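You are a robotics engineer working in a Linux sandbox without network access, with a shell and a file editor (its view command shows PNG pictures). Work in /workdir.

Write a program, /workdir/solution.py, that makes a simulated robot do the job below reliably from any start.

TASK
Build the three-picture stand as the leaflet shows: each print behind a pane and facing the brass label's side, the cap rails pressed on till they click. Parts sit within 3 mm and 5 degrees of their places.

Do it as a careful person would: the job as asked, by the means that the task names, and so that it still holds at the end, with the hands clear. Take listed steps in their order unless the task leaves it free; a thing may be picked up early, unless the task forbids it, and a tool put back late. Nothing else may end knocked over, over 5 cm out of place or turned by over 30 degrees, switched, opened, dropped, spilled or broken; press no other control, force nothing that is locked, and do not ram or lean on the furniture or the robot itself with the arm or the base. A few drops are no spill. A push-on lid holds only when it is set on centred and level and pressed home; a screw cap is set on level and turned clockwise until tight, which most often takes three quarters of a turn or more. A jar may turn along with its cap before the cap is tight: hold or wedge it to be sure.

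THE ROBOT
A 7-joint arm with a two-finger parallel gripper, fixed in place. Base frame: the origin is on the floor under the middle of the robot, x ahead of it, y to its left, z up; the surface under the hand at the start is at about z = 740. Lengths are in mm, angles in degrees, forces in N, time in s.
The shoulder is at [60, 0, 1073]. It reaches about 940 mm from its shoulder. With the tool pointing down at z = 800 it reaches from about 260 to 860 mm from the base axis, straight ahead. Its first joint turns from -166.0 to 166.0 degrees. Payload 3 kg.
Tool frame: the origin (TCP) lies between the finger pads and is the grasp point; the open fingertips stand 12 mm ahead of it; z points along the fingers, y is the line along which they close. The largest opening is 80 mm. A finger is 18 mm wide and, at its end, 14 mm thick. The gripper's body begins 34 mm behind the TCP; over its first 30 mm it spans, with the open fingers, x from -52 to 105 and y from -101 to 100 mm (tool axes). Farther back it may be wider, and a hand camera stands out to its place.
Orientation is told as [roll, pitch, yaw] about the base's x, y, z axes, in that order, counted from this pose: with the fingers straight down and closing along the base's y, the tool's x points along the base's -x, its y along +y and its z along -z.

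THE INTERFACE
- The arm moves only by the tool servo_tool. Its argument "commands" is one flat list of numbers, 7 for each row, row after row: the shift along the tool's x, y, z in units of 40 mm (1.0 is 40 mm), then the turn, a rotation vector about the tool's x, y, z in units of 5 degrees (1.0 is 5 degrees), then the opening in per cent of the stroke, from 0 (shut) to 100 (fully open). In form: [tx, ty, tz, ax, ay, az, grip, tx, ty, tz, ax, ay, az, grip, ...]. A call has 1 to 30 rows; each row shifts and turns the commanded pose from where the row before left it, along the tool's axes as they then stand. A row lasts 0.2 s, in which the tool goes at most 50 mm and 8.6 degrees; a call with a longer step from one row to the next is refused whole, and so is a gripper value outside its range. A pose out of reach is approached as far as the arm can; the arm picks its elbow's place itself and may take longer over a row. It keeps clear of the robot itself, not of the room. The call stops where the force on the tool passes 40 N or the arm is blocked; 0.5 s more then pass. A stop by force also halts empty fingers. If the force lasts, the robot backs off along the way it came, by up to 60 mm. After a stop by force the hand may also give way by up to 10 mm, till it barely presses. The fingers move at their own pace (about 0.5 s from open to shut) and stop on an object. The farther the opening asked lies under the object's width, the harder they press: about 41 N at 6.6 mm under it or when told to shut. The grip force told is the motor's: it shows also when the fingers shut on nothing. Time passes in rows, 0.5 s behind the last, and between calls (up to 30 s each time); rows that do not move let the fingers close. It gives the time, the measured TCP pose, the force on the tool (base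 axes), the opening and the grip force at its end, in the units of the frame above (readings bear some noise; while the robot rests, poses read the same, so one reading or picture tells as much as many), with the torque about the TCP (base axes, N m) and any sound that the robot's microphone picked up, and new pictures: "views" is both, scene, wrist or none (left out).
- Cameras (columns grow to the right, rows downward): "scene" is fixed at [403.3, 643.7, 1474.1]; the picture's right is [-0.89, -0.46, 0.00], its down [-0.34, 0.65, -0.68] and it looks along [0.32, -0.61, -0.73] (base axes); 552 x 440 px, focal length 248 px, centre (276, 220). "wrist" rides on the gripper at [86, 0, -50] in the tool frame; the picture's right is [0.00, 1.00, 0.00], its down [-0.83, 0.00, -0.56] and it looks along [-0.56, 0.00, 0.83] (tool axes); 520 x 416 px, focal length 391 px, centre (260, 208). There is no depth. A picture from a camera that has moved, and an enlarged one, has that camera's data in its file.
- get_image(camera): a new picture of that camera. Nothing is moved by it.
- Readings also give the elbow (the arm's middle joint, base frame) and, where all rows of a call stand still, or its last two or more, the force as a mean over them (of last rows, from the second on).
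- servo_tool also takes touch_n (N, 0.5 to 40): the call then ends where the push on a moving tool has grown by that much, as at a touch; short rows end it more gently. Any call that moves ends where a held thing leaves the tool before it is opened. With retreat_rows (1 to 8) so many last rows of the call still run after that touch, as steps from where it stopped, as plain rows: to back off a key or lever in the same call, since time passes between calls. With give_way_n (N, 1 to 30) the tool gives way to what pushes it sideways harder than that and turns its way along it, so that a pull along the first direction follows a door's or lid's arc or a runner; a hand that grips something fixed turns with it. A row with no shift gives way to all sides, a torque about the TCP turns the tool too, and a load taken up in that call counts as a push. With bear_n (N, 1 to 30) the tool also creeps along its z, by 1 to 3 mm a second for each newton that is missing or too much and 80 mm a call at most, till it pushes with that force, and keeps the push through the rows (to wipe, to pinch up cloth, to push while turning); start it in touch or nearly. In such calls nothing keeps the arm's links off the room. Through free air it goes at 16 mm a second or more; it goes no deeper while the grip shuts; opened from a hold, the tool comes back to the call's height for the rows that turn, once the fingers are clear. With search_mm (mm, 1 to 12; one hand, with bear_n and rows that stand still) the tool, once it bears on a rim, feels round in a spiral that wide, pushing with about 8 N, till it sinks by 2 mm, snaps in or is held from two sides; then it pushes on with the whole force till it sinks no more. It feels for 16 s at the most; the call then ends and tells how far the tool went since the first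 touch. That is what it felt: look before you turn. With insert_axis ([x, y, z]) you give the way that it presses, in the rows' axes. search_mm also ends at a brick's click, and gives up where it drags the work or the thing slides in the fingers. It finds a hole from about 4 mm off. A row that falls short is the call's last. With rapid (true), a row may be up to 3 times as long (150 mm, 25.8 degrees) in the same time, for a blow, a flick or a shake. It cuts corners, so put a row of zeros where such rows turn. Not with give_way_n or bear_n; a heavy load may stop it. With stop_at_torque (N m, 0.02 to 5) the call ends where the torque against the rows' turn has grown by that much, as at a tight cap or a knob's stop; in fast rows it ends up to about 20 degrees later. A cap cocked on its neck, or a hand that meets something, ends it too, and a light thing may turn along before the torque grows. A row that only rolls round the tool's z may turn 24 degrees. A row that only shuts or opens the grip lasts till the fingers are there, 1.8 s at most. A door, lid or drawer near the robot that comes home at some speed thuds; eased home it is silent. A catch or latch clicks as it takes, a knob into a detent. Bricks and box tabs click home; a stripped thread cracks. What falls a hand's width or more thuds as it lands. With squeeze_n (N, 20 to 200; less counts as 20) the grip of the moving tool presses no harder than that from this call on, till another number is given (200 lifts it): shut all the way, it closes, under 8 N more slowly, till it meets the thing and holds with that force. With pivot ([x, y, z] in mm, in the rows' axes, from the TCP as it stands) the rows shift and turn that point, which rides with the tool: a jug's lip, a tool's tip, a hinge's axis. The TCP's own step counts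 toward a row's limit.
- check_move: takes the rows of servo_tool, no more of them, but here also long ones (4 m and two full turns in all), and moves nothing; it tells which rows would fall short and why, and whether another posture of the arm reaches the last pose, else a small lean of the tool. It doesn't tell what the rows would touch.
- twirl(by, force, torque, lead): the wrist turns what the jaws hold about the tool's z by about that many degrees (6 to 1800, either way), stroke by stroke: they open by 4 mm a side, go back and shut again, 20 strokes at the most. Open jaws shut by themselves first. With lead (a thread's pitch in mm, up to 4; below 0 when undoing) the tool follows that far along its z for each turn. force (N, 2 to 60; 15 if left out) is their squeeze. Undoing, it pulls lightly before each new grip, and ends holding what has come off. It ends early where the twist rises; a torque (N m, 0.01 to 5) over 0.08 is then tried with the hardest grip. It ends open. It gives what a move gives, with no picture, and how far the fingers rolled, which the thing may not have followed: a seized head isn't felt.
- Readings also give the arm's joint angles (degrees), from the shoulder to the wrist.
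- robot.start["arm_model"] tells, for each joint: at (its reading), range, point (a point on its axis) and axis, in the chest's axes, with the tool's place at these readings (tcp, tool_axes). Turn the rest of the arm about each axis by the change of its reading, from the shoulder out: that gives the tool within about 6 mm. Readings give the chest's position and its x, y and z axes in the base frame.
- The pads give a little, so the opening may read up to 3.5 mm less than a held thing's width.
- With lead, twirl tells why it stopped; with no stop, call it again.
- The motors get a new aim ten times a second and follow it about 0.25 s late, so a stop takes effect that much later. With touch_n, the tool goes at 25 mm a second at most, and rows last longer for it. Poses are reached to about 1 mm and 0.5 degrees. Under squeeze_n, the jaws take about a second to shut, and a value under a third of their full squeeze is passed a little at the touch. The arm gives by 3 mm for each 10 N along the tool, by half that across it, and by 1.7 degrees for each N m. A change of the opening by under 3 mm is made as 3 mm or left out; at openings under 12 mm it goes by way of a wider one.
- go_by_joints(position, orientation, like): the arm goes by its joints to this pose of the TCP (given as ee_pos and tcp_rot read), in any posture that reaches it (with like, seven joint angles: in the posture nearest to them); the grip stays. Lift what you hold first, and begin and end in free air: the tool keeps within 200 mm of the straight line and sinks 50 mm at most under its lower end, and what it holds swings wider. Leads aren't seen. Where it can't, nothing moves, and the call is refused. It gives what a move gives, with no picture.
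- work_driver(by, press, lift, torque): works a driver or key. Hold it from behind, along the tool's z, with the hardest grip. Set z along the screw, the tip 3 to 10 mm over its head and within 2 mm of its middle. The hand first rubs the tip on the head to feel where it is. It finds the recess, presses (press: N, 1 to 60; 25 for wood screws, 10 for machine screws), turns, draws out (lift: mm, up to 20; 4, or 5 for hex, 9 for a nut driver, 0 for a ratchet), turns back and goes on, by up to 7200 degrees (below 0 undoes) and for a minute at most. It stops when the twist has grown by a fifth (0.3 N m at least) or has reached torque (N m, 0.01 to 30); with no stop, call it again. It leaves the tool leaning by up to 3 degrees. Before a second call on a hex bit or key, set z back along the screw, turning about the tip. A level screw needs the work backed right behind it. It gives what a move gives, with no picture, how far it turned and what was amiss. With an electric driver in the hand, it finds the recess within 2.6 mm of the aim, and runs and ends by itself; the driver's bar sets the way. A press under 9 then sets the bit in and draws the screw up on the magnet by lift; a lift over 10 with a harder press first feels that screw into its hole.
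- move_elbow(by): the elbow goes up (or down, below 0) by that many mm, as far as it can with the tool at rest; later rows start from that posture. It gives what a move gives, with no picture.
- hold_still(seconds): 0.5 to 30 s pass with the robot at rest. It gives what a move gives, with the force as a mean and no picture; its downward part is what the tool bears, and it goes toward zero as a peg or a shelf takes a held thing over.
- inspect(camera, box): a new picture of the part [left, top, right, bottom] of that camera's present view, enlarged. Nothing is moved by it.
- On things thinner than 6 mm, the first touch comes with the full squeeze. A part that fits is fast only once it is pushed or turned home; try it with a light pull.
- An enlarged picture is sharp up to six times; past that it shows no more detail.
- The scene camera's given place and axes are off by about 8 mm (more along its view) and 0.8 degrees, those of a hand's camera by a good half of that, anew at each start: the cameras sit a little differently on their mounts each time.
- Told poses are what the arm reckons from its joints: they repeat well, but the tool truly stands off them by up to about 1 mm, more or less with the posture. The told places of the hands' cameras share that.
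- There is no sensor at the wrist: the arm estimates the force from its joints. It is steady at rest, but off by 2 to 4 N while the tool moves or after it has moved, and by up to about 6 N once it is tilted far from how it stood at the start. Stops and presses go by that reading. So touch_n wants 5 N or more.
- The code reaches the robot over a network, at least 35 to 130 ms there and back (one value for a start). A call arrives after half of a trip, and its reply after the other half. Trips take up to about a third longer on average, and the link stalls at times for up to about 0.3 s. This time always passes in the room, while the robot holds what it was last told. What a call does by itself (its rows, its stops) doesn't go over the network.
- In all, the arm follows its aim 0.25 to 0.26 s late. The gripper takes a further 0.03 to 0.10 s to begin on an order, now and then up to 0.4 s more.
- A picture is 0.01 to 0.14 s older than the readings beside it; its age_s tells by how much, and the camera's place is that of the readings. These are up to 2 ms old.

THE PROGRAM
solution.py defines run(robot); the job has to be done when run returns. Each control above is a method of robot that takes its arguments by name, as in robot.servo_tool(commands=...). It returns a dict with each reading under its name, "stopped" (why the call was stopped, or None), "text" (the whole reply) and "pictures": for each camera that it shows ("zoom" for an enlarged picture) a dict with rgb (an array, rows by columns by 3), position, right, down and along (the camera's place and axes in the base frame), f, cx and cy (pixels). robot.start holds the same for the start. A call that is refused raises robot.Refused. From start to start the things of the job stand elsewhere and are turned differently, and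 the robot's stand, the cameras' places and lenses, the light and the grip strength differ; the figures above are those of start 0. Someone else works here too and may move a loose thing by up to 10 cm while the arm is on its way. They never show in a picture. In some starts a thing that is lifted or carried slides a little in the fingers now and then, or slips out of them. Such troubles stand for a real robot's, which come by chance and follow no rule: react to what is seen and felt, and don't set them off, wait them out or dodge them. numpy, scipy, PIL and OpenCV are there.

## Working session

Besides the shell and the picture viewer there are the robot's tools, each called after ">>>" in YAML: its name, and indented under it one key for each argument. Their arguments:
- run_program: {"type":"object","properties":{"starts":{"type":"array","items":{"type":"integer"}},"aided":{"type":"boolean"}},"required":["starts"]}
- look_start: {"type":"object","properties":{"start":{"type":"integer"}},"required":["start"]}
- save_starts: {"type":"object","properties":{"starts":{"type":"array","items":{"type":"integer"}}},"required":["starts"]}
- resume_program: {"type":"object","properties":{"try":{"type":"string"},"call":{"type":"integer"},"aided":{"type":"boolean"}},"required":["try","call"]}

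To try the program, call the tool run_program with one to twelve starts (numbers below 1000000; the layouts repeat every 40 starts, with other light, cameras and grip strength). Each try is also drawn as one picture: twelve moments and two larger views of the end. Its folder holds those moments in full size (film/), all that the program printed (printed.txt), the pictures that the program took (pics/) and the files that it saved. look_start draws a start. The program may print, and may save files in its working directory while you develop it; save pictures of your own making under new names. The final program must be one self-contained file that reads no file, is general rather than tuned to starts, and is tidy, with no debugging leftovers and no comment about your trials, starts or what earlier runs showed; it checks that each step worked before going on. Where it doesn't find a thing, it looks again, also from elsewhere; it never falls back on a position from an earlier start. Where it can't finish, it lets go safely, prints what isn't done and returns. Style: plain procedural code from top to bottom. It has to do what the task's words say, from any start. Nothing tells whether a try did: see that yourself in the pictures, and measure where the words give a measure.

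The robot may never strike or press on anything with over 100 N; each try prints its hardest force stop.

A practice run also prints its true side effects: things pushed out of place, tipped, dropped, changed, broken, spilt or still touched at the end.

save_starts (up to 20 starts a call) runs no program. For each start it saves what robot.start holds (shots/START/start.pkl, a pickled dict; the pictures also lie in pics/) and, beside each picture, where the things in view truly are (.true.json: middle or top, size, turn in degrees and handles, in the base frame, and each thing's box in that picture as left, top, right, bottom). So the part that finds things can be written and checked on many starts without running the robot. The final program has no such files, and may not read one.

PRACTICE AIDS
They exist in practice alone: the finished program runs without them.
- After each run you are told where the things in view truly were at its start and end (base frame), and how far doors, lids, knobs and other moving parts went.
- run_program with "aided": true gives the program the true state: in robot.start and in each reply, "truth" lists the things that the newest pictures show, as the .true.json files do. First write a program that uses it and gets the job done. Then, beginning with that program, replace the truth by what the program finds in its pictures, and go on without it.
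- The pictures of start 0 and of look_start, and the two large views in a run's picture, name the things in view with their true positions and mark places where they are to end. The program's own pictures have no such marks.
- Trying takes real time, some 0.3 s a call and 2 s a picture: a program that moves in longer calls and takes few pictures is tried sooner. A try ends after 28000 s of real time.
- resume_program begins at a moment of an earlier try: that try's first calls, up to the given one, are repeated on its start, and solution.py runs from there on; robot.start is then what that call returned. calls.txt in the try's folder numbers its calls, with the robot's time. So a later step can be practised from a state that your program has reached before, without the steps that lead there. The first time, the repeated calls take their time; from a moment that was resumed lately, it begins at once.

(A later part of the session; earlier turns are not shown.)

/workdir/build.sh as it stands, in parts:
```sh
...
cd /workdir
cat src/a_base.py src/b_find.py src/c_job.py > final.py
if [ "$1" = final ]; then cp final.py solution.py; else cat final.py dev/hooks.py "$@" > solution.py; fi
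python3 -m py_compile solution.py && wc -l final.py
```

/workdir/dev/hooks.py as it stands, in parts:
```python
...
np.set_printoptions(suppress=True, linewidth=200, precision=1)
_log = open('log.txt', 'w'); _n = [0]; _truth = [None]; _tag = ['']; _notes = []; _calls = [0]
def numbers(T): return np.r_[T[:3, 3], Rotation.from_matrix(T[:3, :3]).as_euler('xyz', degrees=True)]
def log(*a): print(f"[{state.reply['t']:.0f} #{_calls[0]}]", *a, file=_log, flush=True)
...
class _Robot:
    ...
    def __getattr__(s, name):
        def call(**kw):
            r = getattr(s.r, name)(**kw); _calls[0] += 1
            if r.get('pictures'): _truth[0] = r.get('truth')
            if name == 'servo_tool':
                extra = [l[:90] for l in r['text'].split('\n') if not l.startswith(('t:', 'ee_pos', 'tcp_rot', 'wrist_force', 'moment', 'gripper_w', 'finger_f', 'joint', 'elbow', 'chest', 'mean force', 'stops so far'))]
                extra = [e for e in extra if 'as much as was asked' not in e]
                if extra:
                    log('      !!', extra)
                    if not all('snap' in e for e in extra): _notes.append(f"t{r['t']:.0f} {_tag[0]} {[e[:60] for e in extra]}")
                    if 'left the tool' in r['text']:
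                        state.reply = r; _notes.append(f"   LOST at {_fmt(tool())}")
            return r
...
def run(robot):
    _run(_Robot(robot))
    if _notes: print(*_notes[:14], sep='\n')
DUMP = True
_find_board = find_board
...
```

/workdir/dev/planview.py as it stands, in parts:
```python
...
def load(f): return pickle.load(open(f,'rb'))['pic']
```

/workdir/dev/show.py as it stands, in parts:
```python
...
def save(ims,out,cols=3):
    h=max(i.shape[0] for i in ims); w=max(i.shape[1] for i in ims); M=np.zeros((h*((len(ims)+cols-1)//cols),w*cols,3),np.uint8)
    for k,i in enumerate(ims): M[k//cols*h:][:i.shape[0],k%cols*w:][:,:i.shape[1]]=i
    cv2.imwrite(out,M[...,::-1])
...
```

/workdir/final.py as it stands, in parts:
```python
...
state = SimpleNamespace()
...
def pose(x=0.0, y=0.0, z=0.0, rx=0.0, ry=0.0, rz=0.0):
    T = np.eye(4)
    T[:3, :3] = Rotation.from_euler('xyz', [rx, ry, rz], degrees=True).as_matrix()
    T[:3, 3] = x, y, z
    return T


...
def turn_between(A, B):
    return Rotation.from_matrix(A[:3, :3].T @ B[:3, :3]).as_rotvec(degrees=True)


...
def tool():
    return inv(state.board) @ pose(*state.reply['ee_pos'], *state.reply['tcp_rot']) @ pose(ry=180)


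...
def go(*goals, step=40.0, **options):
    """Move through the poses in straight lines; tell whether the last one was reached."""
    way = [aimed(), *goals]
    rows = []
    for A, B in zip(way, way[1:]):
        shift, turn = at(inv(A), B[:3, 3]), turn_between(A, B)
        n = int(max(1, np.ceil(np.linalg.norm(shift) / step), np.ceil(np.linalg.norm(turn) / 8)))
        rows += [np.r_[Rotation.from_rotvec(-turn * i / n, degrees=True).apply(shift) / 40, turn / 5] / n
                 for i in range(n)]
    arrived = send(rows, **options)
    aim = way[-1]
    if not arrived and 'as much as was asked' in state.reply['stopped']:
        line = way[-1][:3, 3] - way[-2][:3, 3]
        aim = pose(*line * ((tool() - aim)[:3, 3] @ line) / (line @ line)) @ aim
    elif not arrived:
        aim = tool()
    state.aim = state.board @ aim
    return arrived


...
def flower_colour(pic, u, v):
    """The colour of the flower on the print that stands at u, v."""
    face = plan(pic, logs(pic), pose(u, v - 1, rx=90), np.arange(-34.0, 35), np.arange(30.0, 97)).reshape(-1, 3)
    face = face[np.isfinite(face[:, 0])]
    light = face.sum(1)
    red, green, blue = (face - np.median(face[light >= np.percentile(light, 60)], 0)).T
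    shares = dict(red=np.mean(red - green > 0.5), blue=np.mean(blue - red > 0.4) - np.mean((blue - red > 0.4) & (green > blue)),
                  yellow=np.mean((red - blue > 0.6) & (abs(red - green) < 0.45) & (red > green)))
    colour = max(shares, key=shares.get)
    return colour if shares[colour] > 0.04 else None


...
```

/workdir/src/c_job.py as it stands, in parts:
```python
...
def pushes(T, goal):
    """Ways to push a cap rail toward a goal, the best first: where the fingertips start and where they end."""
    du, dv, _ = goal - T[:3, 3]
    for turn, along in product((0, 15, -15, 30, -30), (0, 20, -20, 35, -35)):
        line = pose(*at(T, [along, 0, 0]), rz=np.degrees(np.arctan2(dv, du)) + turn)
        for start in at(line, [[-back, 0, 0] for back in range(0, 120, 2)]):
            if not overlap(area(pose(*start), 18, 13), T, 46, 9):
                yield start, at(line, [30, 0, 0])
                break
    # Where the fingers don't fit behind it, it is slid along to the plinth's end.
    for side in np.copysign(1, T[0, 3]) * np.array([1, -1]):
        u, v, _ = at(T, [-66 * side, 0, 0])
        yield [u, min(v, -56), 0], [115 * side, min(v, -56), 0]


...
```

```bash
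cd /workdir; sed -n 225,300p runs/039_start26/log.txt | awk '!/match_edges/ || /, 0\.[4-9][0-9]\)/' | cut -c1-220; grep -l 'out of reach' runs/03[23]_*/log.txt; python3 - <<'E'
import pickle,glob
import numpy as np
np.set_printoptions(suppress=True,precision=1)
for f in sorted(glob.glob('/workdir/shots/*/start.pkl'))[:40]:
    s=pickle.load(open(f,'rb')); print(f.split('/')[-2], [k for k in s.keys()][:30] if f.endswith('/0/start.pkl') else '', end=' ')
E
```

```text
[910 #339]    match_edges [-157.4 -157.7    0.     0.     0.   -20. ] -> ([-159.7 -157.6    0.     0.     0.   -25. ], 0.67) d047 truth cap rail [-160.2 -158.1    7.3  -25.     0. ]
[920 #346]    take cap rail [-159.7 -157.6   14.    -0.     0.   -25. ] -> True tool [-158.9 -157.2   39.     0.1   -0.3  -24.9] F [-0.4  0.  -1.6] w 17.5
[940 #357]    match_edges [  3.8 -92.3   0.    0.    0.   20. ] -> ([  0.2 -90.2   0.    0.    0.   18.2], 0.65) d048 truth cap rail [ -0.3 -90.2   7.3  19.    0. ]
[940 #357]    match_edges [-264. -166.    0.    0.    0.    0.] -> ([-272.1 -165.     0.     0.     0.    -0.4], 0.40) d048 truth acrylic pane [-99.3  -2.5  83.3  -0.    0. ]
[952 #362]    push_clear [  0.2 -90.2   0.    0.    0.   18.2] () -> None tool [   0.7 -122.6   51.7    0.3   11.8  -89.8] F [ 0.8 -0.2 -0.7] w 0.0
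[957 #365]    match_edges [   6.6 -141.     0.     0.     0.    10. ] -> ([   7.4 -140.9    0.     0.     0.     6.2], 0.72) d049 truth cap rail [   8.1 -141.1    7.3    6.     0. ]
[965 #369]    take cap rail [   7.4 -140.9   14.    -0.     0.     6.2] -> True tool [   8.3 -141.4   39.1   -0.3   -0.2    6.2] F [-0.1 -1.3 -0.2] w 17.5
[984 #380]    match_edges [-264. -166.    0.    0.    0.    0.] -> ([-258.9 -165.7    0.     0.     0.    -1.1], 0.41) d050 truth acrylic pane [-99.3  -2.5  83.3  -0.    0. ]
[984 #380]    match_edges [ 67.  -87.7   0.    0.    0.   15. ] -> ([ 67.6 -82.8   0.    0.    0.   15.1], 0.57) d050 truth cap rail [ 68.3 -82.5   7.3  16.    0. ]
[1019 #401]    push_clear [ 67.6 -82.8   0.    0.    0.   15.1] () -> None tool [  38.1 -125.1   52.     0.2   12.   -89.9] F [-0.8 -1.4  0. ] w 0.0
[1024 #404]    match_edges [  84.9 -116.     0.     0.     0.  -135. ] -> ([  82.7 -117.3    0.     0.     0.  -137.2], 0.64) d051 truth cap rail [  81.7 -117.1    7.3   43.     0. ]
[1033 #409]    take cap rail [  82.7 -117.3   14.    -0.     0.    42.8] -> True tool [  83.2 -117.3   39.2   -0.3    0.    42.9] F [-0.9 -0.9 -1.5] w 17.5
[1055 #420]    match_edges [-266. -166.    0.    0.    0.    0.] -> ([-259.6 -165.7    0.     0.     0.    -1.6], 0.42) d052 truth acrylic pane [-99.3  -2.5  83.3  -0.    0. ]
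[1055 #420]    match_edges [-19.2 -58.6   0.    0.    0.   -5. ] -> ([-15.2 -57.8   0.    0.    0.    1.7], 0.64) d052 truth cap rail [-14.5 -57.7   7.3   2.    0. ]
[1063 #425]       !! ['out of reach, approached as far as the arm can: row 6 (row 6: joint 1 at its end (1 is at ']
[1065 #426]       !! ['out of reach, approached as far as the arm can: row 1 (row 1: joint 1 at its end (1 is at ']
[1066 #427]       !! ['out of reach, approached as far as the arm can: row 1 (row 1: joint 1 at its end (1 is at ']
[1067 #428]       !! ['out of reach, approached as far as the arm can: row 1 (row 1: joint 1 at its end (1 is at ']
[1067 #429]       !! ['out of reach, approached as far as the arm can: row 1 (row 1: joint 1 at its end (1 is at ']
runs/033_start46/log.txt
0 ['stopped', 'text', 't', 'ee_pos', 'tcp_rot', 'wrist_force', 'moment', 'gripper_width', 'finger_force', 'joint angles', 'elbow', 'chest position', 'chest axes', 'pictures', 'arm_model'] 1  10  11  12  13  14  15  16  17  18  19  2  20  21  22  23  24  25  26  27  28  29  3  30  31  32  33  34  35  36  37  38  39  4  5  6  7  8  9  
```

```bash
cd /workdir; grep -n -B8 -A8 'out of reach' runs/033_start46/log.txt | cut -c1-220; grep -h 'measure_plinth ->' runs/03[23]_*/log.txt | cut -c1-120
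```

```text
47-[193 #121]    flower_colour pic -265.15 55 -> yellow 
48-[203 #126]    take sheet [-265.1   55.    70.    -0.     0.     0. ] -> True tool [-265.    55.    95.8    0.2   -0.1    0. ] F [ 1.2  0.  -0.3] w 2.1
49-[216 #130]    lower [102.    2.2 103.   -0.    0.    0. ] 123.00 -> 5.61 tool [101.9   2.9 108.6   0.2   0.    0. ] F [-0.4  0.1  1.9] w 1.6
50-[216 #130]    seat sheet [102.    2.2 103.   -0.    0.    0. ] 93.00 -> True 
51-[222 #135]    feel_down [102.   0. 147.  -0.   0.  -0.] 12 -> -0.59 tool [102.1   0.2 146.4   0.2  -0.1   0.1] F [ 0.  -0.4 -0.3] w 0.0
52-[223 #136]    check_height sheet 102 133 -> None 
53-[223 #136]    slide_in_sheet -265 55 -> None 
54-[223 #136] >> slide_in_sheet -375 -165 -102
55:[223 #137]       !! ['out of reach, approached as far as the arm can: row 15 (row 15: the arm would meet the rob']
56-[229 #139]    match_edges [-375. -165.    0.    0.    0.    0.] -> ([-374.9 -161.9    0.     0.     0.     0. ], 0.51) d016 truth acrylic pane [-375.3 -164.2   50.6    0.     2. ]
57-[239 #145]    take sheet [-374.9 -165.    70.    -0.     0.     0. ] -> True tool [-375.1 -165.5   95.3   -0.1    0.1    0.1] F [-1.  -0.4 -0.6] w 1.6
58-[251 #151]    lower [-102.    -2.2  151.    -0.     0.     0. ] 75.00 -> -3.29 tool [-101.9   -2.1  147.7   -0.     0.1    0.1] F [-0.1 -0.9  1.7] w 1.6
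59-[251 #151]    seat sheet [-102.    -2.2  151.    -0.     0.     0. ] 45.00 -> True 
60-[257 #156]    feel_down [-102.    0.  147.   -0.    0.   -0.] 12 -> -0.29 tool [-102.2   -0.7  146.7   -0.1    0.     0.1] F [ 0.1 -0.9  0.3] w 0.0
61-[258 #157]    check_height sheet -102 133 -> None 
62-[258 #157]    slide_in_sheet -375 -165 -102 -> None 
63-[258 #157] >> slide_in_sheet -375 -55 0
[31 #29]    measure_plinth -> None [681.9  85.  748.3   0.    0.  -90. ] mount [-3.  -0.6  7.   0.2 -0.6  0.3]
[31 #29]    measure_plinth -> None [422.4 471.6 748.8   0.    0.  -45.1] mount [-3.6  3.3 -9.6  0.  -0.1 -0.4]
[31 #29]    measure_plinth -> None [ 65.5 632.  749.4   0.    0.    0. ] mount [ 3.2 -1.4  0.3  0.2  0.1 -0.2]
[30 #29]    measure_plinth -> None [386.8 436.5 749.3   0.    0.  -44.9] mount [ 1.4  2.   1.2 -0.   0.2  0.1]
[31 #29]    measure_plinth -> None [422.3 542.2 749.1   0.    0.  -45. ] mount [ 0.1  3.1  4.3 -0.2 -0.5 -0.5]
[30 #29]    measure_plinth -> None [422.1 471.1 748.3   0.    0.  -45. ] mount [ 0.3 -1.  -6.6 -0.6  0.1  0.3]
[32 #29]    measure_plinth -> None [386.5 507.1 749.3   0.    0.  -45. ] mount [-0.5  3.7  4.  -0.1  0.2  0.4]
[31 #29]    measure_plinth -> None [494.5 542.  747.8   0.    0.  -45. ] mount [-1.4  0.3 -2.1 -0.2 -0.2  0.2]
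[32 #29]    measure_plinth -> None [387.  436.3 749.2   0.    0.  -45. ] mount [-1.5  0.3  5.  -0.1 -0.4 -0.6]
[32 #29]    measure_plinth -> None [387.  506.6 748.7   0.    0.  -45. ] mount [-1.4  1.2  2.5 -0.4  0.5 -0. ]
[31 #29]    measure_plinth -> None [423.4 542.7 749.8   0.    0.  -45. ] mount [-2.2  2.9  8.8 -0.3  0.2 -0.2]
[31 #29]    measure_plinth -> None [458.1 506.7 748.9   0.    0.  -45.1] mount [-0.8 -1.1 -6.8 -0.3  0.1  0.1]
[32 #28]    measure_plinth -> None [386.5 507.1 749.2   0.    0.  -45. ] mount [-2.1 -5.   0.2 -0.2  0.5 -0.8]
[31 #28]    measure_plinth -> None [493.1 471.9 749.1   0.    0.  -45. ] mount [-3.2 -3.1 -1.6 -0.2  0.1 -0.1]
[31 #28]    measure_plinth -> None [422.1 542.3 748.9   0.    0.  -45. ] mount [-3.8  0.6 -6.5 -0.2  0.3 -0.1]
[30 #28]    measure_plinth -> None [422.1 542.6 749.    0.    0.  -45. ] mount [ 2.9 -3.8  6.2  0.  -0.2  0.5]
[31 #28]    measure_plinth -> None [457.1 507.3 749.5   0.    0.  -45.1] mount [ 0.1  1.5 -2.4 -0.3 -0.2  0.2]
[31 #28]    measure_plinth -> None [492.5 543.1 748.7   0.    0.  -45. ] mount [1.6 2.3 3.2 0.2 0.3 0.2]
[32 #28]    measure_plinth -> None [386.7 507.3 749.2   0.    0.  -44.9] mount [-1.3 -1.6  4.6 -0.1 -0.3  0.2]
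[33 #28]    measure_plinth -> None [457.4 506.6 749.1   0.    0.  -45.1] mount [-0.8 -0.9  0.9  0.4  0.   0.1]
[33 #28]    measure_plinth -> None [351.3 471.9 749.5   0.    0.  -45. ] mount [ 2.4  0.7 -1.2 -0.7  0.4  0.1]
[32 #28]    measure_plinth -> None [351.  471.3 748.8   0.    0.  -45. ] mount [-2.2 -0.7 -4.8 -0.4  0.1  0.2]
[33 #28]    measure_plinth -> None [115.3 582.2 748.4   0.    0.   -0. ] mount [-5.8 -3.7 -5.  -0.2  0.5  0. ]
[32 #28]    measure_plinth -> None [582.1  85.3 748.6   0.    0.  -90. ] mount [ 0.6  5.1  6.  -0.1  0.4 -0.2]
```

```bash
cd /workdir; python3 - <<'E'
import re
p='src/a_base.py'; s=open(p).read()
old=s[s.index("    aim = way[-1]\n    if not arrived and"):s.index("    state.aim = state.board @ aim\n    return arrived")]
new='''    aim = way[-1]
    touched = not arrived and 'as much as was asked' in state.reply['stopped']
    if touched and abs(turn_between(tool(), aim)).max() < 3:
        line = way[-1][:3, 3] - way[-2][:3, 3]
        aim = pose(*line * ((tool() - aim)[:3, 3] @ line) / (line @ line)) @ aim
    elif not arrived:
        aim = tool()
'''
s=s.replace(old,new); open(p,'w').write(s)
p='src/b_find.py'; s=open(p).read()
old=s[s.index("    shares = dict(red="):s.index("    colour = max(shares")]
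new='''    shares = dict(red=np.mean(red - green > 0.5),
                  blue=np.mean((blue - red > 0.4) & (blue >= green)),
                  yellow=np.mean((red - blue > 0.6) & (abs(red - green) < 0.45) & (red > green)))
'''
s=s.replace(old,new); open(p,'w').write(s)
p='src/c_job.py'; s=open(p).read()
s=s.replace("[115 * side,","[120 * side,"); open(p,'w').write(s)
p='dev/hooks.py'; s=open(p).read()
s=s.replace("            if r.get('pictures'): _truth[0]","            if 'joint angles' in r: _joints.append(np.r_[r['t'], r['joint angles']])\n            if r.get('pictures'): _truth[0]")
s=s.replace("_calls = [0]\n","_calls = [0]; _joints = []\n",1)
s=s.replace("    if _notes: print(*_notes[:14], sep='\\n')","    J = np.array(_joints); np.save('joints.npy', J); print('J', J[:, 1:].min(0).round().astype(int), J[:, 1:].max(0).round().astype(int))\n    if _notes: print(*_notes[:14], sep='\\n')")
open(p,'w').write(s)
E
./build.sh; awk 'length>120' final.py; python3 -c "
import pickle
s=pickle.load(open('shots/0/start.pkl','rb'));print([j['range'] for j in s['arm_model']['joints']] if 'joints' in s['arm_model'] else s['arm_model'])"
```

```text
781 final.py
{'at': [16.71, -22.0, -43.06, 144.09, -18.49, 53.82, -13.06], 'range': [[-164.0, 164.0], [-99.0, 99.0], [-164.0, 164.0], [6.0, 174.0], [-164.0, 164.0], [-33.0, 179.0], [-209.0, 119.0]], 'point': [[60.0, 0.0, 0.0], [60.0, 0.0, 0.0], [-53.4, -34.0, 293.0], [16.3, -71.9, 315.6], [357.4, -177.8, 152.0], [357.4, -177.8, 152.0], [443.1, -197.6, 45.0]], 'axis': [[0.0, 0.0, 1.0], [-0.2875, 0.9578, 0.0], [-0.3588, -0.1077, 0.9272], [0.3963, 0.8818, 0.2558], [0.7863, -0.1822, -0.5904], [0.2256, 0.9742, -0.0001], [0.0, -0.0001, -1.0]], 'slides': [False, False, False, False, False, False, False], 'tcp': [443.1, -197.7, -55.0], 'tool_axes':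 [[-1.0, -0.0004, 0.0], [-0.0004, 1.0, -0.0001], [0.0, -0.0001, -1.0]]}
```

>>> run_program:
  starts: [80,81,82,83,84,85,86,87,88,89,90,91]

```text
start 80: the program ran to its end; ended at 505 s after 319 calls; force stops 0; side effects: none; picture: runs/040_start80/film.png
truly, at the start (base frame, mm): grooved gilt frame middle [737.0, -180.0, 808.0], turned -90.0 degrees; red flower print middle [628.0, 350.0, 799.0], turned -90.0 degrees; acrylic pane middle [738.0, 460.0, 799.0], turned -90.0 degrees; grooved gilt frame middle [627.0, -180.0, 808.0], turned -90.0 degrees; blue flower print middle [518.0, 350.0, 799.0], turned -90.0 degrees; acrylic pane middle [628.0, 460.0, 799.0], turned -90.0 degrees; grooved gilt frame middle [517.0, -180.0, 808.0], turned -90.0 degrees; yellow flower print middle [738.0, 350.0, 799.0], turned -90.0 degrees; acrylic pane middle [518.0, 460.0, 799.0], turned -90.0 degrees; brass pillar middle [707.0, -290.0, 810.0], turned -90.0 degrees; brass pillar middle [607.0, -290.0, 810.0], turned -90.0 degrees; cap rail middle [528.0, 216.0, 756.0], turned 107.0 degrees; cap rail middle [539.0, 64.0, 756.0], turned 57.0 degrees; cap rail middle [532.0, -58.0, 756.0], turned -38.0 degrees; mantel job board middle [627.0, 85.0, 754.0], turned -90.0 degrees; walnut plinth middle [682.0, 85.0, 764.0], turned -90.0 degrees
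truly, at the end (base frame, mm): grooved gilt frame middle [682.0, 187.0, 824.0], turned -90.0 degrees; red flower print middle [685.0, 188.0, 832.0], turned -90.0 degrees; acrylic pane middle [680.0, -17.0, 832.0], turned -90.0 degrees; grooved gilt frame middle [682.0, 85.0, 824.0], turned -90.0 degrees; blue flower print middle [685.0, 85.0, 832.0], turned -90.0 degrees; acrylic pane middle [680.0, 85.0, 832.0], turned -90.0 degrees; grooved gilt frame middle [682.0, -17.0, 824.0], turned -90.0 degrees; yellow flower print middle [685.0, -17.0, 832.0], turned -90.0 degrees; acrylic pane middle [680.0, 188.0, 832.0], turned -89.0 degrees; brass pillar middle [682.0, -85.0, 826.0], turned -90.0 degrees; brass pillar middle [682.0, 255.0, 826.0], turned -90.0 degrees; cap rail middle [682.0, 187.0, 883.0], turned 90.0 degrees; cap rail middle [682.0, 85.0, 883.0], turned 90.0 degrees; cap rail middle [682.0, -17.0, 883.0], turned 90.0 degrees; mantel job board middle [627.0, 85.0, 754.0], turned -90.0 degrees; walnut plinth middle [682.0, 85.0, 764.0], turned -90.0 degrees
The stand is built.
J [ -57  -16  -19   55  -33   16 -115] [ 36  68  48 157  10  68  68]
t79 frame lower 6.50

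start 81: the program ran to its end; ended at 520 s after 331 calls; force stops 0; side effects: none; picture: runs/040_start81/film.png
truly, at the start (base frame, mm): grooved gilt frame middle [719.0, 394.0, 808.0], turned -45.0 degrees; red flower print middle [268.0, 692.0, 799.0], turned -45.0 degrees; acrylic pane middle [268.0, 847.0, 799.0], turned -45.0 degrees; grooved gilt frame middle [641.0, 316.0, 808.0], turned -45.0 degrees; blue flower print middle [190.0, 614.0, 799.0], turned -45.0 degrees; acrylic pane middle [190.0, 770.0, 799.0], turned -45.0 degrees; grooved gilt frame middle [564.0, 238.0, 808.0], turned -45.0 degrees; yellow flower print middle [345.0, 770.0, 799.0], turned -45.0 degrees; acrylic pane middle [112.0, 692.0, 799.0], turned -45.0 degrees; brass pillar middle [776.0, 295.0, 810.0], turned -45.0 degrees; brass pillar middle [705.0, 224.0, 810.0], turned -45.0 degrees; cap rail middle [302.0, 528.0, 756.0], turned -41.0 degrees; cap rail middle [402.0, 408.0, 756.0], turned -141.0 degrees; cap rail middle [479.0, 351.0, 756.0], turned -43.0 degrees; mantel job board middle [454.0, 503.0, 754.0], turned -45.0 degrees; walnut plinth middle [493.0, 542.0, 764.0], turned -45.0 degrees
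truly, at the end (base frame, mm): grooved gilt frame middle [421.0, 615.0, 824.0], turned -45.0 degrees; red flower print middle [422.0, 616.0, 832.0], turned -45.0 degrees; acrylic pane middle [563.0, 469.0, 832.0], turned -45.0 degrees; grooved gilt frame middle [493.0, 542.0, 824.0], turned -45.0 degrees; blue flower print middle [495.0, 544.0, 832.0], turned -45.0 degrees; acrylic pane middle [491.0, 540.0, 832.0], turned -45.0 degrees; grooved gilt frame middle [565.0, 470.0, 824.0], turned -45.0 degrees; yellow flower print middle [567.0, 472.0, 832.0], turned -45.0 degrees; acrylic pane middle [419.0, 613.0, 832.0], turned -45.0 degrees; brass pillar middle [613.0, 422.0, 826.0], turned -45.0 degrees; brass pillar middle [373.0, 662.0, 826.0], turned -45.0 degrees; cap rail middle [421.0, 615.0, 883.0], turned -45.0 degrees; cap rail middle [493.0, 542.0, 883.0], turned -45.0 degrees; cap rail middle [565.0, 470.0, 883.0], turned -45.0 degrees; mantel job board middle [454.0, 504.0, 754.0], turned -45.0 degrees; walnut plinth middle [493.0, 543.0, 764.0], turned -45.0 degrees
The stand is built.
J [  10   -4   -1   42  -36    8 -111] [ 93  92  68 146   8  76  70]

start 82: the program ran to its end; ended at 491 s after 300 calls; force stops 0; side effects: none; picture: runs/040_start82/film.png
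truly, at the start (base frame, mm): grooved gilt frame middle [613.0, 288.0, 808.0], turned -45.0 degrees; red flower print middle [161.0, 586.0, 799.0], turned -45.0 degrees; acrylic pane middle [161.0, 741.0, 799.0], turned -45.0 degrees; grooved gilt frame middle [535.0, 210.0, 808.0], turned -45.0 degrees; blue flower print middle [84.0, 508.0, 799.0], turned -45.0 degrees; acrylic pane middle [84.0, 664.0, 799.0], turned -45.0 degrees; grooved gilt frame middle [457.0, 132.0, 808.0], turned -45.0 degrees; yellow flower print middle [239.0, 664.0, 799.0], turned -45.0 degrees; acrylic pane middle [6.0, 586.0, 799.0], turned -45.0 degrees; brass pillar middle [670.0, 189.0, 810.0], turned -45.0 degrees; brass pillar middle [599.0, 118.0, 810.0], turned -45.0 degrees; cap rail middle [176.0, 428.0, 756.0], turned -161.0 degrees; cap rail middle [284.0, 334.0, 756.0], turned -48.0 degrees; cap rail middle [386.0, 225.0, 756.0], turned 102.0 degrees; mantel job board middle [348.0, 397.0, 754.0], turned -45.0 degrees; walnut plinth middle [387.0, 436.0, 764.0], turned -45.0 degrees
truly, at the end (base frame, mm): grooved gilt frame middle [315.0, 508.0, 824.0], turned -45.0 degrees; red flower print middle [317.0, 510.0, 832.0], turned -45.0 degrees; acrylic pane middle [458.0, 362.0, 832.0], turned -45.0 degrees; grooved gilt frame middle [387.0, 437.0, 824.0], turned -45.0 degrees; blue flower print middle [389.0, 438.0, 832.0], turned -45.0 degrees; acrylic pane middle [385.0, 435.0, 832.0], turned -45.0 degrees; grooved gilt frame middle [459.0, 364.0, 824.0], turned -45.0 degrees; yellow flower print middle [461.0, 366.0, 832.0], turned -45.0 degrees; acrylic pane middle [313.0, 506.0, 832.0], turned -45.0 degrees; brass pillar middle [507.0, 316.0, 826.0], turned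 -45.0 degrees; brass pillar middle [266.0, 556.0, 826.0], turned -45.0 degrees; cap rail middle [315.0, 508.0, 883.0], turned -45.0 degrees; cap rail middle [387.0, 437.0, 883.0], turned -45.0 degrees; cap rail middle [459.0, 364.0, 883.0], turned 135.0 degrees; mantel job board middle [348.0, 397.0, 754.0], turned -45.0 degrees; walnut plinth middle [387.0, 436.0, 764.0], turned -45.0 degrees
The stand is built.
J [-127  -42   -3   71  -71   18 -141] [ 54  70 145 169  58  70  82]

start 83: the program ran to its end; ended at 482 s after 298 calls; force stops 0; side effects: none; picture: runs/040_start83/film.png
truly, at the start (base frame, mm): grooved gilt frame middle [578.0, 323.0, 808.0], turned -45.0 degrees; red flower print middle [126.0, 621.0, 799.0], turned -45.0 degrees; acrylic pane middle [126.0, 777.0, 799.0], turned -45.0 degrees; grooved gilt frame middle [500.0, 245.0, 808.0], turned -45.0 degrees; blue flower print middle [48.0, 543.0, 799.0], turned -45.0 degrees; acrylic pane middle [48.0, 699.0, 799.0], turned -45.0 degrees; grooved gilt frame middle [422.0, 168.0, 808.0], turned -45.0 degrees; yellow flower print middle [204.0, 699.0, 799.0], turned -45.0 degrees; acrylic pane middle [-29.0, 621.0, 799.0], turned -45.0 degrees; brass pillar middle [634.0, 224.0, 810.0], turned -45.0 degrees; brass pillar middle [564.0, 153.0, 810.0], turned -45.0 degrees; cap rail middle [161.0, 457.0, 756.0], turned -41.0 degrees; cap rail middle [258.0, 359.0, 756.0], turned 133.0 degrees; cap rail middle [337.0, 281.0, 756.0], turned -43.0 degrees; mantel job board middle [313.0, 433.0, 754.0], turned -45.0 degrees; walnut plinth middle [351.0, 472.0, 764.0], turned -45.0 degrees
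truly, at the end (base frame, mm): grooved gilt frame middle [279.0, 544.0, 824.0], turned -45.0 degrees; red flower print middle [281.0, 545.0, 832.0], turned -45.0 degrees; acrylic pane middle [422.0, 399.0, 832.0], turned -45.0 degrees; grooved gilt frame middle [351.0, 472.0, 824.0], turned -45.0 degrees; blue flower print middle [353.0, 474.0, 832.0], turned -45.0 degrees; acrylic pane middle [350.0, 471.0, 832.0], turned -45.0 degrees; grooved gilt frame middle [424.0, 400.0, 824.0], turned -45.0 degrees; yellow flower print middle [425.0, 402.0, 832.0], turned -45.0 degrees; acrylic pane middle [278.0, 543.0, 832.0], turned -45.0 degrees; brass pillar middle [472.0, 351.0, 826.0], turned -45.0 degrees; brass pillar middle [231.0, 592.0, 826.0], turned -45.0 degrees; cap rail middle [279.0, 544.0, 883.0], turned -45.0 degrees; cap rail middle [351.0, 472.0, 883.0], turned 135.0 degrees; cap rail middle [424.0, 400.0, 883.0], turned -45.0 degrees; mantel job board middle [313.0, 433.0, 754.0], turned -45.0 degrees; walnut plinth middle [351.0, 472.0, 764.0], turned -45.0 degrees
The stand is built.
J [-117  -41  -24   57  -55   13 -139] [ 81  67 138 173  46  67  79]
t80 frame lower 9.62
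t83 frame lower 13.32

start 84: the program ran to its end; ended at 475 s after 294 calls; force stops 1, the hardest at 40 N; side effects: none; picture: runs/040_start84/film.png
truly, at the start (base frame, mm): grooved gilt frame middle [719.0, 252.0, 808.0], turned -45.0 degrees; red flower print middle [268.0, 550.0, 799.0], turned -45.0 degrees; acrylic pane middle [268.0, 706.0, 799.0], turned -45.0 degrees; grooved gilt frame middle [641.0, 175.0, 808.0], turned -45.0 degrees; blue flower print middle [190.0, 473.0, 799.0], turned -45.0 degrees; acrylic pane middle [190.0, 628.0, 799.0], turned -45.0 degrees; grooved gilt frame middle [564.0, 97.0, 808.0], turned -45.0 degrees; yellow flower print middle [345.0, 628.0, 799.0], turned -45.0 degrees; acrylic pane middle [112.0, 550.0, 799.0], turned -45.0 degrees; brass pillar middle [776.0, 153.0, 810.0], turned -45.0 degrees; brass pillar middle [705.0, 83.0, 810.0], turned -45.0 degrees; cap rail middle [302.0, 387.0, 756.0], turned -41.0 degrees; cap rail middle [397.0, 272.0, 756.0], turned -117.0 degrees; cap rail middle [479.0, 210.0, 756.0], turned -43.0 degrees
truly, at the end (base frame, mm): grooved gilt frame middle [423.0, 476.0, 824.0], turned -46.0 degrees; red flower print middle [425.0, 477.0, 832.0], turned -46.0 degrees; acrylic pane middle [564.0, 329.0, 832.0], turned -45.0 degrees; grooved gilt frame middle [494.0, 403.0, 824.0], turned -46.0 degrees; blue flower print middle [496.0, 405.0, 832.0], turned -46.0 degrees; acrylic pane middle [493.0, 402.0, 832.0], turned -46.0 degrees; grooved gilt frame middle [565.0, 330.0, 824.0], turned -45.0 degrees; yellow flower print middle [567.0, 332.0, 832.0], turned -45.0 degrees; acrylic pane middle [421.0, 474.0, 832.0], turned -46.0 degrees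; brass pillar middle [776.0, 153.0, 810.0], turned -45.0 degrees; brass pillar middle [387.0, 296.0, 810.0], turned -44.0 degrees; cap rail middle [423.0, 476.0, 883.0], turned -46.0 degrees; cap rail middle [494.0, 403.0, 883.0], turned -45.0 degrees; cap rail middle [565.0, 330.0, 883.0], turned -46.0 degrees; mantel job board middle [454.0, 362.0, 754.0], turned -45.0 degrees; walnut plinth middle [494.0, 403.0, 764.0], turned -46.0 degrees
Stopped: the pillar stayed in the fingers. Not done: pillars.
J [-133  -47   13   75  -63   20 -153] [ 47  66 146 156  54  67  68]
t278 sheet lower 45.37
t281 sheet lower 45.27
t346 frame ['heard: snap', 'stopped in row 10: the force on the tool passed its limit at']
t445 pillar lower 12.07
t448 pillar lower 12.17
t450 pillar lower 12.27
t452 pillar lower 12.47

start 85: the program ran to its end; ended at 545 s after 346 calls; force stops 0; side effects: none; picture: runs/040_start85/film.png
truly, at the start (base frame, mm): grooved gilt frame middle [719.0, 394.0, 808.0], turned -45.0 degrees; red flower print middle [268.0, 692.0, 799.0], turned -45.0 degrees; acrylic pane middle [268.0, 847.0, 799.0], turned -45.0 degrees; grooved gilt frame middle [641.0, 316.0, 808.0], turned -45.0 degrees; blue flower print middle [190.0, 614.0, 799.0], turned -45.0 degrees; acrylic pane middle [190.0, 770.0, 799.0], turned -45.0 degrees; grooved gilt frame middle [564.0, 238.0, 808.0], turned -45.0 degrees; yellow flower print middle [345.0, 770.0, 799.0], turned -45.0 degrees; acrylic pane middle [112.0, 692.0, 799.0], turned -45.0 degrees; brass pillar middle [776.0, 295.0, 810.0], turned -45.0 degrees; brass pillar middle [705.0, 224.0, 810.0], turned -45.0 degrees; cap rail middle [302.0, 528.0, 756.0], turned -41.0 degrees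; cap rail middle [406.0, 433.0, 756.0], turned -153.0 degrees; cap rail middle [456.0, 356.0, 756.0], turned -171.0 degrees; mantel job board middle [454.0, 503.0, 754.0], turned -45.0 degrees; walnut plinth middle [493.0, 542.0, 764.0], turned -45.0 degrees
truly, at the end (base frame, mm): grooved gilt frame middle [421.0, 615.0, 824.0], turned -45.0 degrees; red flower print middle [423.0, 617.0, 832.0], turned -45.0 degrees; acrylic pane middle [563.0, 470.0, 832.0], turned -45.0 degrees; grooved gilt frame middle [493.0, 543.0, 824.0], turned -45.0 degrees; blue flower print middle [494.0, 544.0, 832.0], turned -45.0 degrees; acrylic pane middle [492.0, 541.0, 832.0], turned -45.0 degrees; grooved gilt frame middle [565.0, 471.0, 824.0], turned -45.0 degrees; yellow flower print middle [566.0, 472.0, 832.0], turned -45.0 degrees; acrylic pane middle [419.0, 614.0, 832.0], turned -45.0 degrees; brass pillar middle [613.0, 423.0, 826.0], turned -45.0 degrees; brass pillar middle [373.0, 663.0, 826.0], turned -54.0 degrees; cap rail middle [421.0, 615.0, 883.0], turned -45.0 degrees; cap rail middle [493.0, 543.0, 883.0], turned -45.0 degrees; cap rail middle [565.0, 471.0, 883.0], turned -45.0 degrees; mantel job board middle [454.0, 504.0, 754.0], turned -45.0 degrees; walnut plinth middle [493.0, 543.0, 764.0], turned -45.0 degrees
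The stand is built.
J [  11   -4  -17   42  -28    7 -117] [103  88  67 146  11  77  62]
t262 sheet lower 44.99
t268 sheet lower 44.89

start 86: the program ran to its end; ended at 476 s after 288 calls; force stops 0; side effects: none; picture: runs/040_start86/film.png
truly, at the start (base frame, mm): grooved gilt frame middle [380.0, 637.0, 808.0], turned 0.0 degrees; red flower print middle [-150.0, 528.0, 799.0], turned 0.0 degrees; acrylic pane middle [-260.0, 638.0, 799.0], turned 0.0 degrees; grooved gilt frame middle [380.0, 527.0, 808.0], turned 0.0 degrees; blue flower print middle [-150.0, 418.0, 799.0], turned 0.0 degrees; acrylic pane middle [-260.0, 528.0, 799.0], turned 0.0 degrees; grooved gilt frame middle [380.0, 417.0, 808.0], turned 0.0 degrees; yellow flower print middle [-150.0, 638.0, 799.0], turned 0.0 degrees; acrylic pane middle [-260.0, 418.0, 799.0], turned 0.0 degrees; brass pillar middle [490.0, 607.0, 810.0], turned 0.0 degrees; brass pillar middle [490.0, 507.0, 810.0], turned 0.0 degrees; cap rail middle [-10.0, 437.0, 756.0], turned 4.0 degrees; cap rail middle [104.0, 450.0, 756.0], turned -178.0 degrees; cap rail middle [240.0, 437.0, 756.0], turned 2.0 degrees; mantel job board middle [115.0, 527.0, 754.0], turned 0.0 degrees; walnut plinth middle [115.0, 582.0, 764.0], turned 0.0 degrees
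truly, at the end (base frame, mm): grooved gilt frame middle [13.0, 582.0, 824.0], turned 0.0 degrees; red flower print middle [13.0, 585.0, 832.0], turned 0.0 degrees; acrylic pane middle [217.0, 580.0, 832.0], turned 0.0 degrees; grooved gilt frame middle [115.0, 582.0, 824.0], turned 0.0 degrees; blue flower print middle [114.0, 584.0, 832.0], turned 0.0 degrees; acrylic pane middle [114.0, 580.0, 832.0], turned 0.0 degrees; grooved gilt frame middle [217.0, 582.0, 824.0], turned 0.0 degrees; yellow flower print middle [216.0, 584.0, 832.0], turned 0.0 degrees; acrylic pane middle [13.0, 580.0, 832.0], turned 0.0 degrees; brass pillar middle [285.0, 582.0, 826.0], turned 0.0 degrees; brass pillar middle [-55.0, 582.0, 826.0], turned 0.0 degrees; cap rail middle [13.0, 582.0, 883.0], turned 0.0 degrees; cap rail middle [115.0, 582.0, 883.0], turned -180.0 degrees; cap rail middle [217.0, 582.0, 883.0], turned 0.0 degrees; mantel job board middle [115.0, 527.0, 754.0], turned 0.0 degrees; walnut plinth middle [115.0, 582.0, 764.0], turned 0.0 degrees
The stand is built.
J [ -28  -15   23   71  -96   28 -111] [ 70  83 115 156  18  95  86]
t226 sheet ['out of reach, approached as far as the arm can: row 15 (row ']

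start 87: the program ran to its end; ended at 559 s after 335 calls; force stops 1, the hardest at 40 N; side effects: none; picture: runs/040_start87/film.png
truly, at the start (base frame, mm): grooved gilt frame middle [648.0, 394.0, 808.0], turned -45.0 degrees; red flower print middle [197.0, 692.0, 799.0], turned -45.0 degrees; acrylic pane middle [197.0, 847.0, 799.0], turned -45.0 degrees; grooved gilt frame middle [571.0, 316.0, 808.0], turned -45.0 degrees; blue flower print middle [119.0, 614.0, 799.0], turned -45.0 degrees; acrylic pane middle [119.0, 770.0, 799.0], turned -45.0 degrees; grooved gilt frame middle [493.0, 238.0, 808.0], turned -45.0 degrees; yellow flower print middle [275.0, 770.0, 799.0], turned -45.0 degrees; acrylic pane middle [41.0, 692.0, 799.0], turned -45.0 degrees; brass pillar middle [705.0, 295.0, 810.0], turned -45.0 degrees; brass pillar middle [634.0, 224.0, 810.0], turned -45.0 degrees; cap rail middle [218.0, 533.0, 756.0], turned 84.0 degrees; cap rail middle [324.0, 421.0, 756.0], turned -125.0 degrees; cap rail middle [408.0, 351.0, 756.0], turned -43.0 degrees
truly, at the end (base frame, mm): grooved gilt frame middle [350.0, 615.0, 824.0], turned -45.0 degrees; red flower print middle [351.0, 616.0, 832.0], turned -45.0 degrees; acrylic pane middle [493.0, 469.0, 832.0], turned -45.0 degrees; grooved gilt frame middle [422.0, 543.0, 824.0], turned -45.0 degrees; blue flower print middle [425.0, 544.0, 832.0], turned -45.0 degrees; acrylic pane middle [421.0, 541.0, 832.0], turned -45.0 degrees; grooved gilt frame middle [494.0, 471.0, 824.0], turned -45.0 degrees; yellow flower print middle [496.0, 473.0, 832.0], turned -45.0 degrees; acrylic pane middle [348.0, 613.0, 832.0], turned -45.0 degrees; brass pillar middle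 [542.0, 422.0, 826.0], turned -45.0 degrees; brass pillar middle [302.0, 663.0, 826.0], turned -45.0 degrees; cap rail middle [350.0, 615.0, 883.0], turned 135.0 degrees; cap rail middle [422.0, 543.0, 883.0], turned -45.0 degrees; cap rail middle [494.0, 471.0, 883.0], turned -45.0 degrees; mantel job board middle [383.0, 504.0, 754.0], turned -45.0 degrees; walnut plinth middle [422.0, 543.0, 764.0], turned -45.0 degrees
The stand is built.
J [-60 -15  13  50 -54  13 -98] [ 71  84  95 157  14  71  82]
t408 frame ['heard: snap', 'stopped in row 10: the force on the tool passed its limit at']

start 88: the program ran to its end; ended at 529 s after 331 calls; force stops 0; side effects: none; picture: runs/040_start88/film.png
truly, at the start (base frame, mm): grooved gilt frame middle [648.0, 394.0, 808.0], turned -45.0 degrees; red flower print middle [197.0, 692.0, 799.0], turned -45.0 degrees; acrylic pane middle [197.0, 847.0, 799.0], turned -45.0 degrees; grooved gilt frame middle [571.0, 316.0, 808.0], turned -45.0 degrees; blue flower print middle [119.0, 614.0, 799.0], turned -45.0 degrees; acrylic pane middle [119.0, 770.0, 799.0], turned -45.0 degrees; grooved gilt frame middle [493.0, 238.0, 808.0], turned -45.0 degrees; yellow flower print middle [275.0, 770.0, 799.0], turned -45.0 degrees; acrylic pane middle [41.0, 692.0, 799.0], turned -45.0 degrees; brass pillar middle [705.0, 295.0, 810.0], turned -45.0 degrees; brass pillar middle [634.0, 224.0, 810.0], turned -45.0 degrees; cap rail middle [231.0, 528.0, 756.0], turned -41.0 degrees; cap rail middle [320.0, 440.0, 756.0], turned -48.0 degrees; cap rail middle [408.0, 351.0, 756.0], turned -43.0 degrees
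truly, at the end (base frame, mm): grooved gilt frame middle [350.0, 615.0, 824.0], turned -45.0 degrees; red flower print middle [352.0, 616.0, 832.0], turned -45.0 degrees; acrylic pane middle [492.0, 469.0, 832.0], turned -45.0 degrees; grooved gilt frame middle [422.0, 542.0, 824.0], turned -45.0 degrees; blue flower print middle [424.0, 544.0, 832.0], turned -45.0 degrees; acrylic pane middle [421.0, 541.0, 832.0], turned -45.0 degrees; grooved gilt frame middle [494.0, 471.0, 824.0], turned -45.0 degrees; yellow flower print middle [496.0, 473.0, 832.0], turned -45.0 degrees; acrylic pane middle [349.0, 613.0, 832.0], turned -45.0 degrees; brass pillar middle [542.0, 422.0, 826.0], turned -45.0 degrees; brass pillar middle [302.0, 663.0, 826.0], turned -45.0 degrees; cap rail middle [350.0, 615.0, 883.0], turned -45.0 degrees; cap rail middle [422.0, 542.0, 883.0], turned -45.0 degrees; cap rail middle [494.0, 471.0, 883.0], turned -45.0 degrees; mantel job board middle [383.0, 504.0, 754.0], turned -45.0 degrees; walnut plinth middle [422.0, 543.0, 764.0], turned -45.0 degrees
The stand is built.
J [ -28  -16   22   50  -51   15 -104] [ 66  86  82 157  18  72  84]

start 89: the program ran to its end; ended at 528 s after 332 calls; force stops 0; side effects: none; picture: runs/040_start89/film.png
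truly, at the start (base frame, mm): grooved gilt frame middle [648.0, 394.0, 808.0], turned -45.0 degrees; red flower print middle [197.0, 692.0, 799.0], turned -45.0 degrees; acrylic pane middle [197.0, 847.0, 799.0], turned -45.0 degrees; grooved gilt frame middle [571.0, 316.0, 808.0], turned -45.0 degrees; blue flower print middle [119.0, 614.0, 799.0], turned -45.0 degrees; acrylic pane middle [119.0, 770.0, 799.0], turned -45.0 degrees; grooved gilt frame middle [493.0, 238.0, 808.0], turned -45.0 degrees; yellow flower print middle [275.0, 770.0, 799.0], turned -45.0 degrees; acrylic pane middle [41.0, 692.0, 799.0], turned -45.0 degrees; brass pillar middle [705.0, 295.0, 810.0], turned -45.0 degrees; brass pillar middle [634.0, 224.0, 810.0], turned -45.0 degrees; cap rail middle [231.0, 528.0, 756.0], turned -41.0 degrees; cap rail middle [320.0, 440.0, 756.0], turned -48.0 degrees; cap rail middle [408.0, 351.0, 756.0], turned -43.0 degrees
truly, at the end (base frame, mm): grooved gilt frame middle [350.0, 614.0, 824.0], turned -45.0 degrees; red flower print middle [352.0, 616.0, 832.0], turned -45.0 degrees; acrylic pane middle [492.0, 469.0, 832.0], turned -45.0 degrees; grooved gilt frame middle [422.0, 543.0, 824.0], turned -45.0 degrees; blue flower print middle [424.0, 544.0, 832.0], turned -45.0 degrees; acrylic pane middle [421.0, 541.0, 832.0], turned -45.0 degrees; grooved gilt frame middle [494.0, 471.0, 824.0], turned -45.0 degrees; yellow flower print middle [495.0, 472.0, 832.0], turned -45.0 degrees; acrylic pane middle [348.0, 613.0, 832.0], turned -45.0 degrees; brass pillar middle [542.0, 422.0, 826.0], turned -45.0 degrees; brass pillar middle [302.0, 663.0, 826.0], turned -45.0 degrees; cap rail middle [350.0, 614.0, 883.0], turned -45.0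 degrees; cap rail middle [422.0, 543.0, 883.0], turned -45.0 degrees; cap rail middle [494.0, 471.0, 883.0], turned -45.0 degrees; mantel job board middle [383.0, 504.0, 754.0], turned -45.0 degrees; walnut plinth middle [422.0, 543.0, 764.0], turned -45.0 degrees
The stand is built.
J [ -50  -16   26   48  -56   17 -105] [ 65  87  99 157  22  74  84]

start 90: the program ran to its end; ended at 519 s after 312 calls; force stops 1, the hardest at 40 N; side effects: none; picture: runs/040_start90/film.png
truly, at the start (base frame, mm): grooved gilt frame middle [613.0, 358.0, 808.0], turned -45.0 degrees; red flower print middle [161.0, 656.0, 799.0], turned -45.0 degrees; acrylic pane middle [161.0, 812.0, 799.0], turned -45.0 degrees; grooved gilt frame middle [535.0, 281.0, 808.0], turned -45.0 degrees; blue flower print middle [84.0, 579.0, 799.0], turned -45.0 degrees; acrylic pane middle [84.0, 734.0, 799.0], turned -45.0 degrees; grooved gilt frame middle [458.0, 203.0, 808.0], turned -45.0 degrees; yellow flower print middle [239.0, 734.0, 799.0], turned -45.0 degrees; acrylic pane middle [6.0, 656.0, 799.0], turned -45.0 degrees; brass pillar middle [670.0, 260.0, 810.0], turned -45.0 degrees; brass pillar middle [599.0, 189.0, 810.0], turned -45.0 degrees; cap rail middle [196.0, 493.0, 756.0], turned -41.0 degrees; cap rail middle [284.0, 404.0, 756.0], turned -48.0 degrees; cap rail middle [361.0, 322.0, 756.0], turned 15.0 degrees
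truly, at the end (base frame, mm): grooved gilt frame middle [315.0, 579.0, 824.0], turned -45.0 degrees; red flower print middle [316.0, 581.0, 832.0], turned -45.0 degrees; acrylic pane middle [458.0, 433.0, 832.0], turned -45.0 degrees; grooved gilt frame middle [387.0, 508.0, 824.0], turned -45.0 degrees; blue flower print middle [389.0, 509.0, 832.0], turned -45.0 degrees; acrylic pane middle [385.0, 505.0, 832.0], turned -45.0 degrees; grooved gilt frame middle [459.0, 435.0, 824.0], turned -45.0 degrees; yellow flower print middle [461.0, 437.0, 832.0], turned -45.0 degrees; acrylic pane middle [313.0, 578.0, 832.0], turned -45.0 degrees; brass pillar middle [507.0, 387.0, 826.0], turned -45.0 degrees; brass pillar middle [267.0, 627.0, 826.0], turned -45.0 degrees; cap rail middle [315.0, 579.0, 883.0], turned -45.0 degrees; cap rail middle [387.0, 508.0, 883.0], turned -45.0 degrees; cap rail middle [459.0, 435.0, 883.0], turned 135.0 degrees; mantel job board middle [348.0, 468.0, 754.0], turned -45.0 degrees; walnut plinth middle [387.0, 507.0, 764.0], turned -45.0 degrees
The stand is built.
J [-91 -30  32  54 -68  20 -86] [ 57  78 147 164  53  74  90]
t378 frame ['heard: snap', 'stopped in row 9: the force on the tool passed its limit at ']

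start 91: the program ran to its end; ended at 530 s after 321 calls; force stops 0; side effects: none; picture: runs/040_start91/film.png
truly, at the start (base frame, mm): grooved gilt frame middle [613.0, 358.0, 808.0], turned -45.0 degrees; red flower print middle [161.0, 656.0, 799.0], turned -45.0 degrees; acrylic pane middle [161.0, 812.0, 799.0], turned -45.0 degrees; grooved gilt frame middle [535.0, 281.0, 808.0], turned -45.0 degrees; blue flower print middle [84.0, 579.0, 799.0], turned -45.0 degrees; acrylic pane middle [84.0, 734.0, 799.0], turned -45.0 degrees; grooved gilt frame middle [458.0, 203.0, 808.0], turned -45.0 degrees; yellow flower print middle [239.0, 734.0, 799.0], turned -45.0 degrees; acrylic pane middle [6.0, 656.0, 799.0], turned -45.0 degrees; brass pillar middle [670.0, 260.0, 810.0], turned -45.0 degrees; brass pillar middle [599.0, 189.0, 810.0], turned -45.0 degrees; cap rail middle [209.0, 481.0, 756.0], turned 7.0 degrees; cap rail middle [284.0, 404.0, 756.0], turned -48.0 degrees; cap rail middle [373.0, 316.0, 756.0], turned -43.0 degrees; walnut plinth middle [387.0, 507.0, 764.0], turned -45.0 degrees; mantel job board middle [348.0, 468.0, 754.0], turned -45.0 degrees
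truly, at the end (base frame, mm): grooved gilt frame middle [315.0, 579.0, 824.0], turned -45.0 degrees; red flower print middle [316.0, 580.0, 832.0], turned -45.0 degrees; acrylic pane middle [457.0, 434.0, 832.0], turned -45.0 degrees; grooved gilt frame middle [386.0, 507.0, 824.0], turned -45.0 degrees; blue flower print middle [388.0, 509.0, 832.0], turned -45.0 degrees; acrylic pane middle [384.0, 506.0, 832.0], turned -45.0 degrees; grooved gilt frame middle [458.0, 435.0, 824.0], turned -45.0 degrees; yellow flower print middle [460.0, 437.0, 832.0], turned -45.0 degrees; acrylic pane middle [313.0, 577.0, 832.0], turned -45.0 degrees; brass pillar middle [507.0, 387.0, 826.0], turned -45.0 degrees; brass pillar middle [267.0, 627.0, 826.0], turned -45.0 degrees; cap rail middle [315.0, 579.0, 883.0], turned 135.0 degrees; cap rail middle [386.0, 507.0, 883.0], turned -45.0 degrees; cap rail middle [458.0, 435.0, 883.0], turned -45.0 degrees; mantel job board middle [348.0, 468.0, 754.0], turned -45.0 degrees; walnut plinth middle [387.0, 507.0, 764.0], turned -45.0 degrees
The stand is built.
J [ -73  -24  -10   55  -65   22 -109] [ 71  71 107 166  27  65  99]
```

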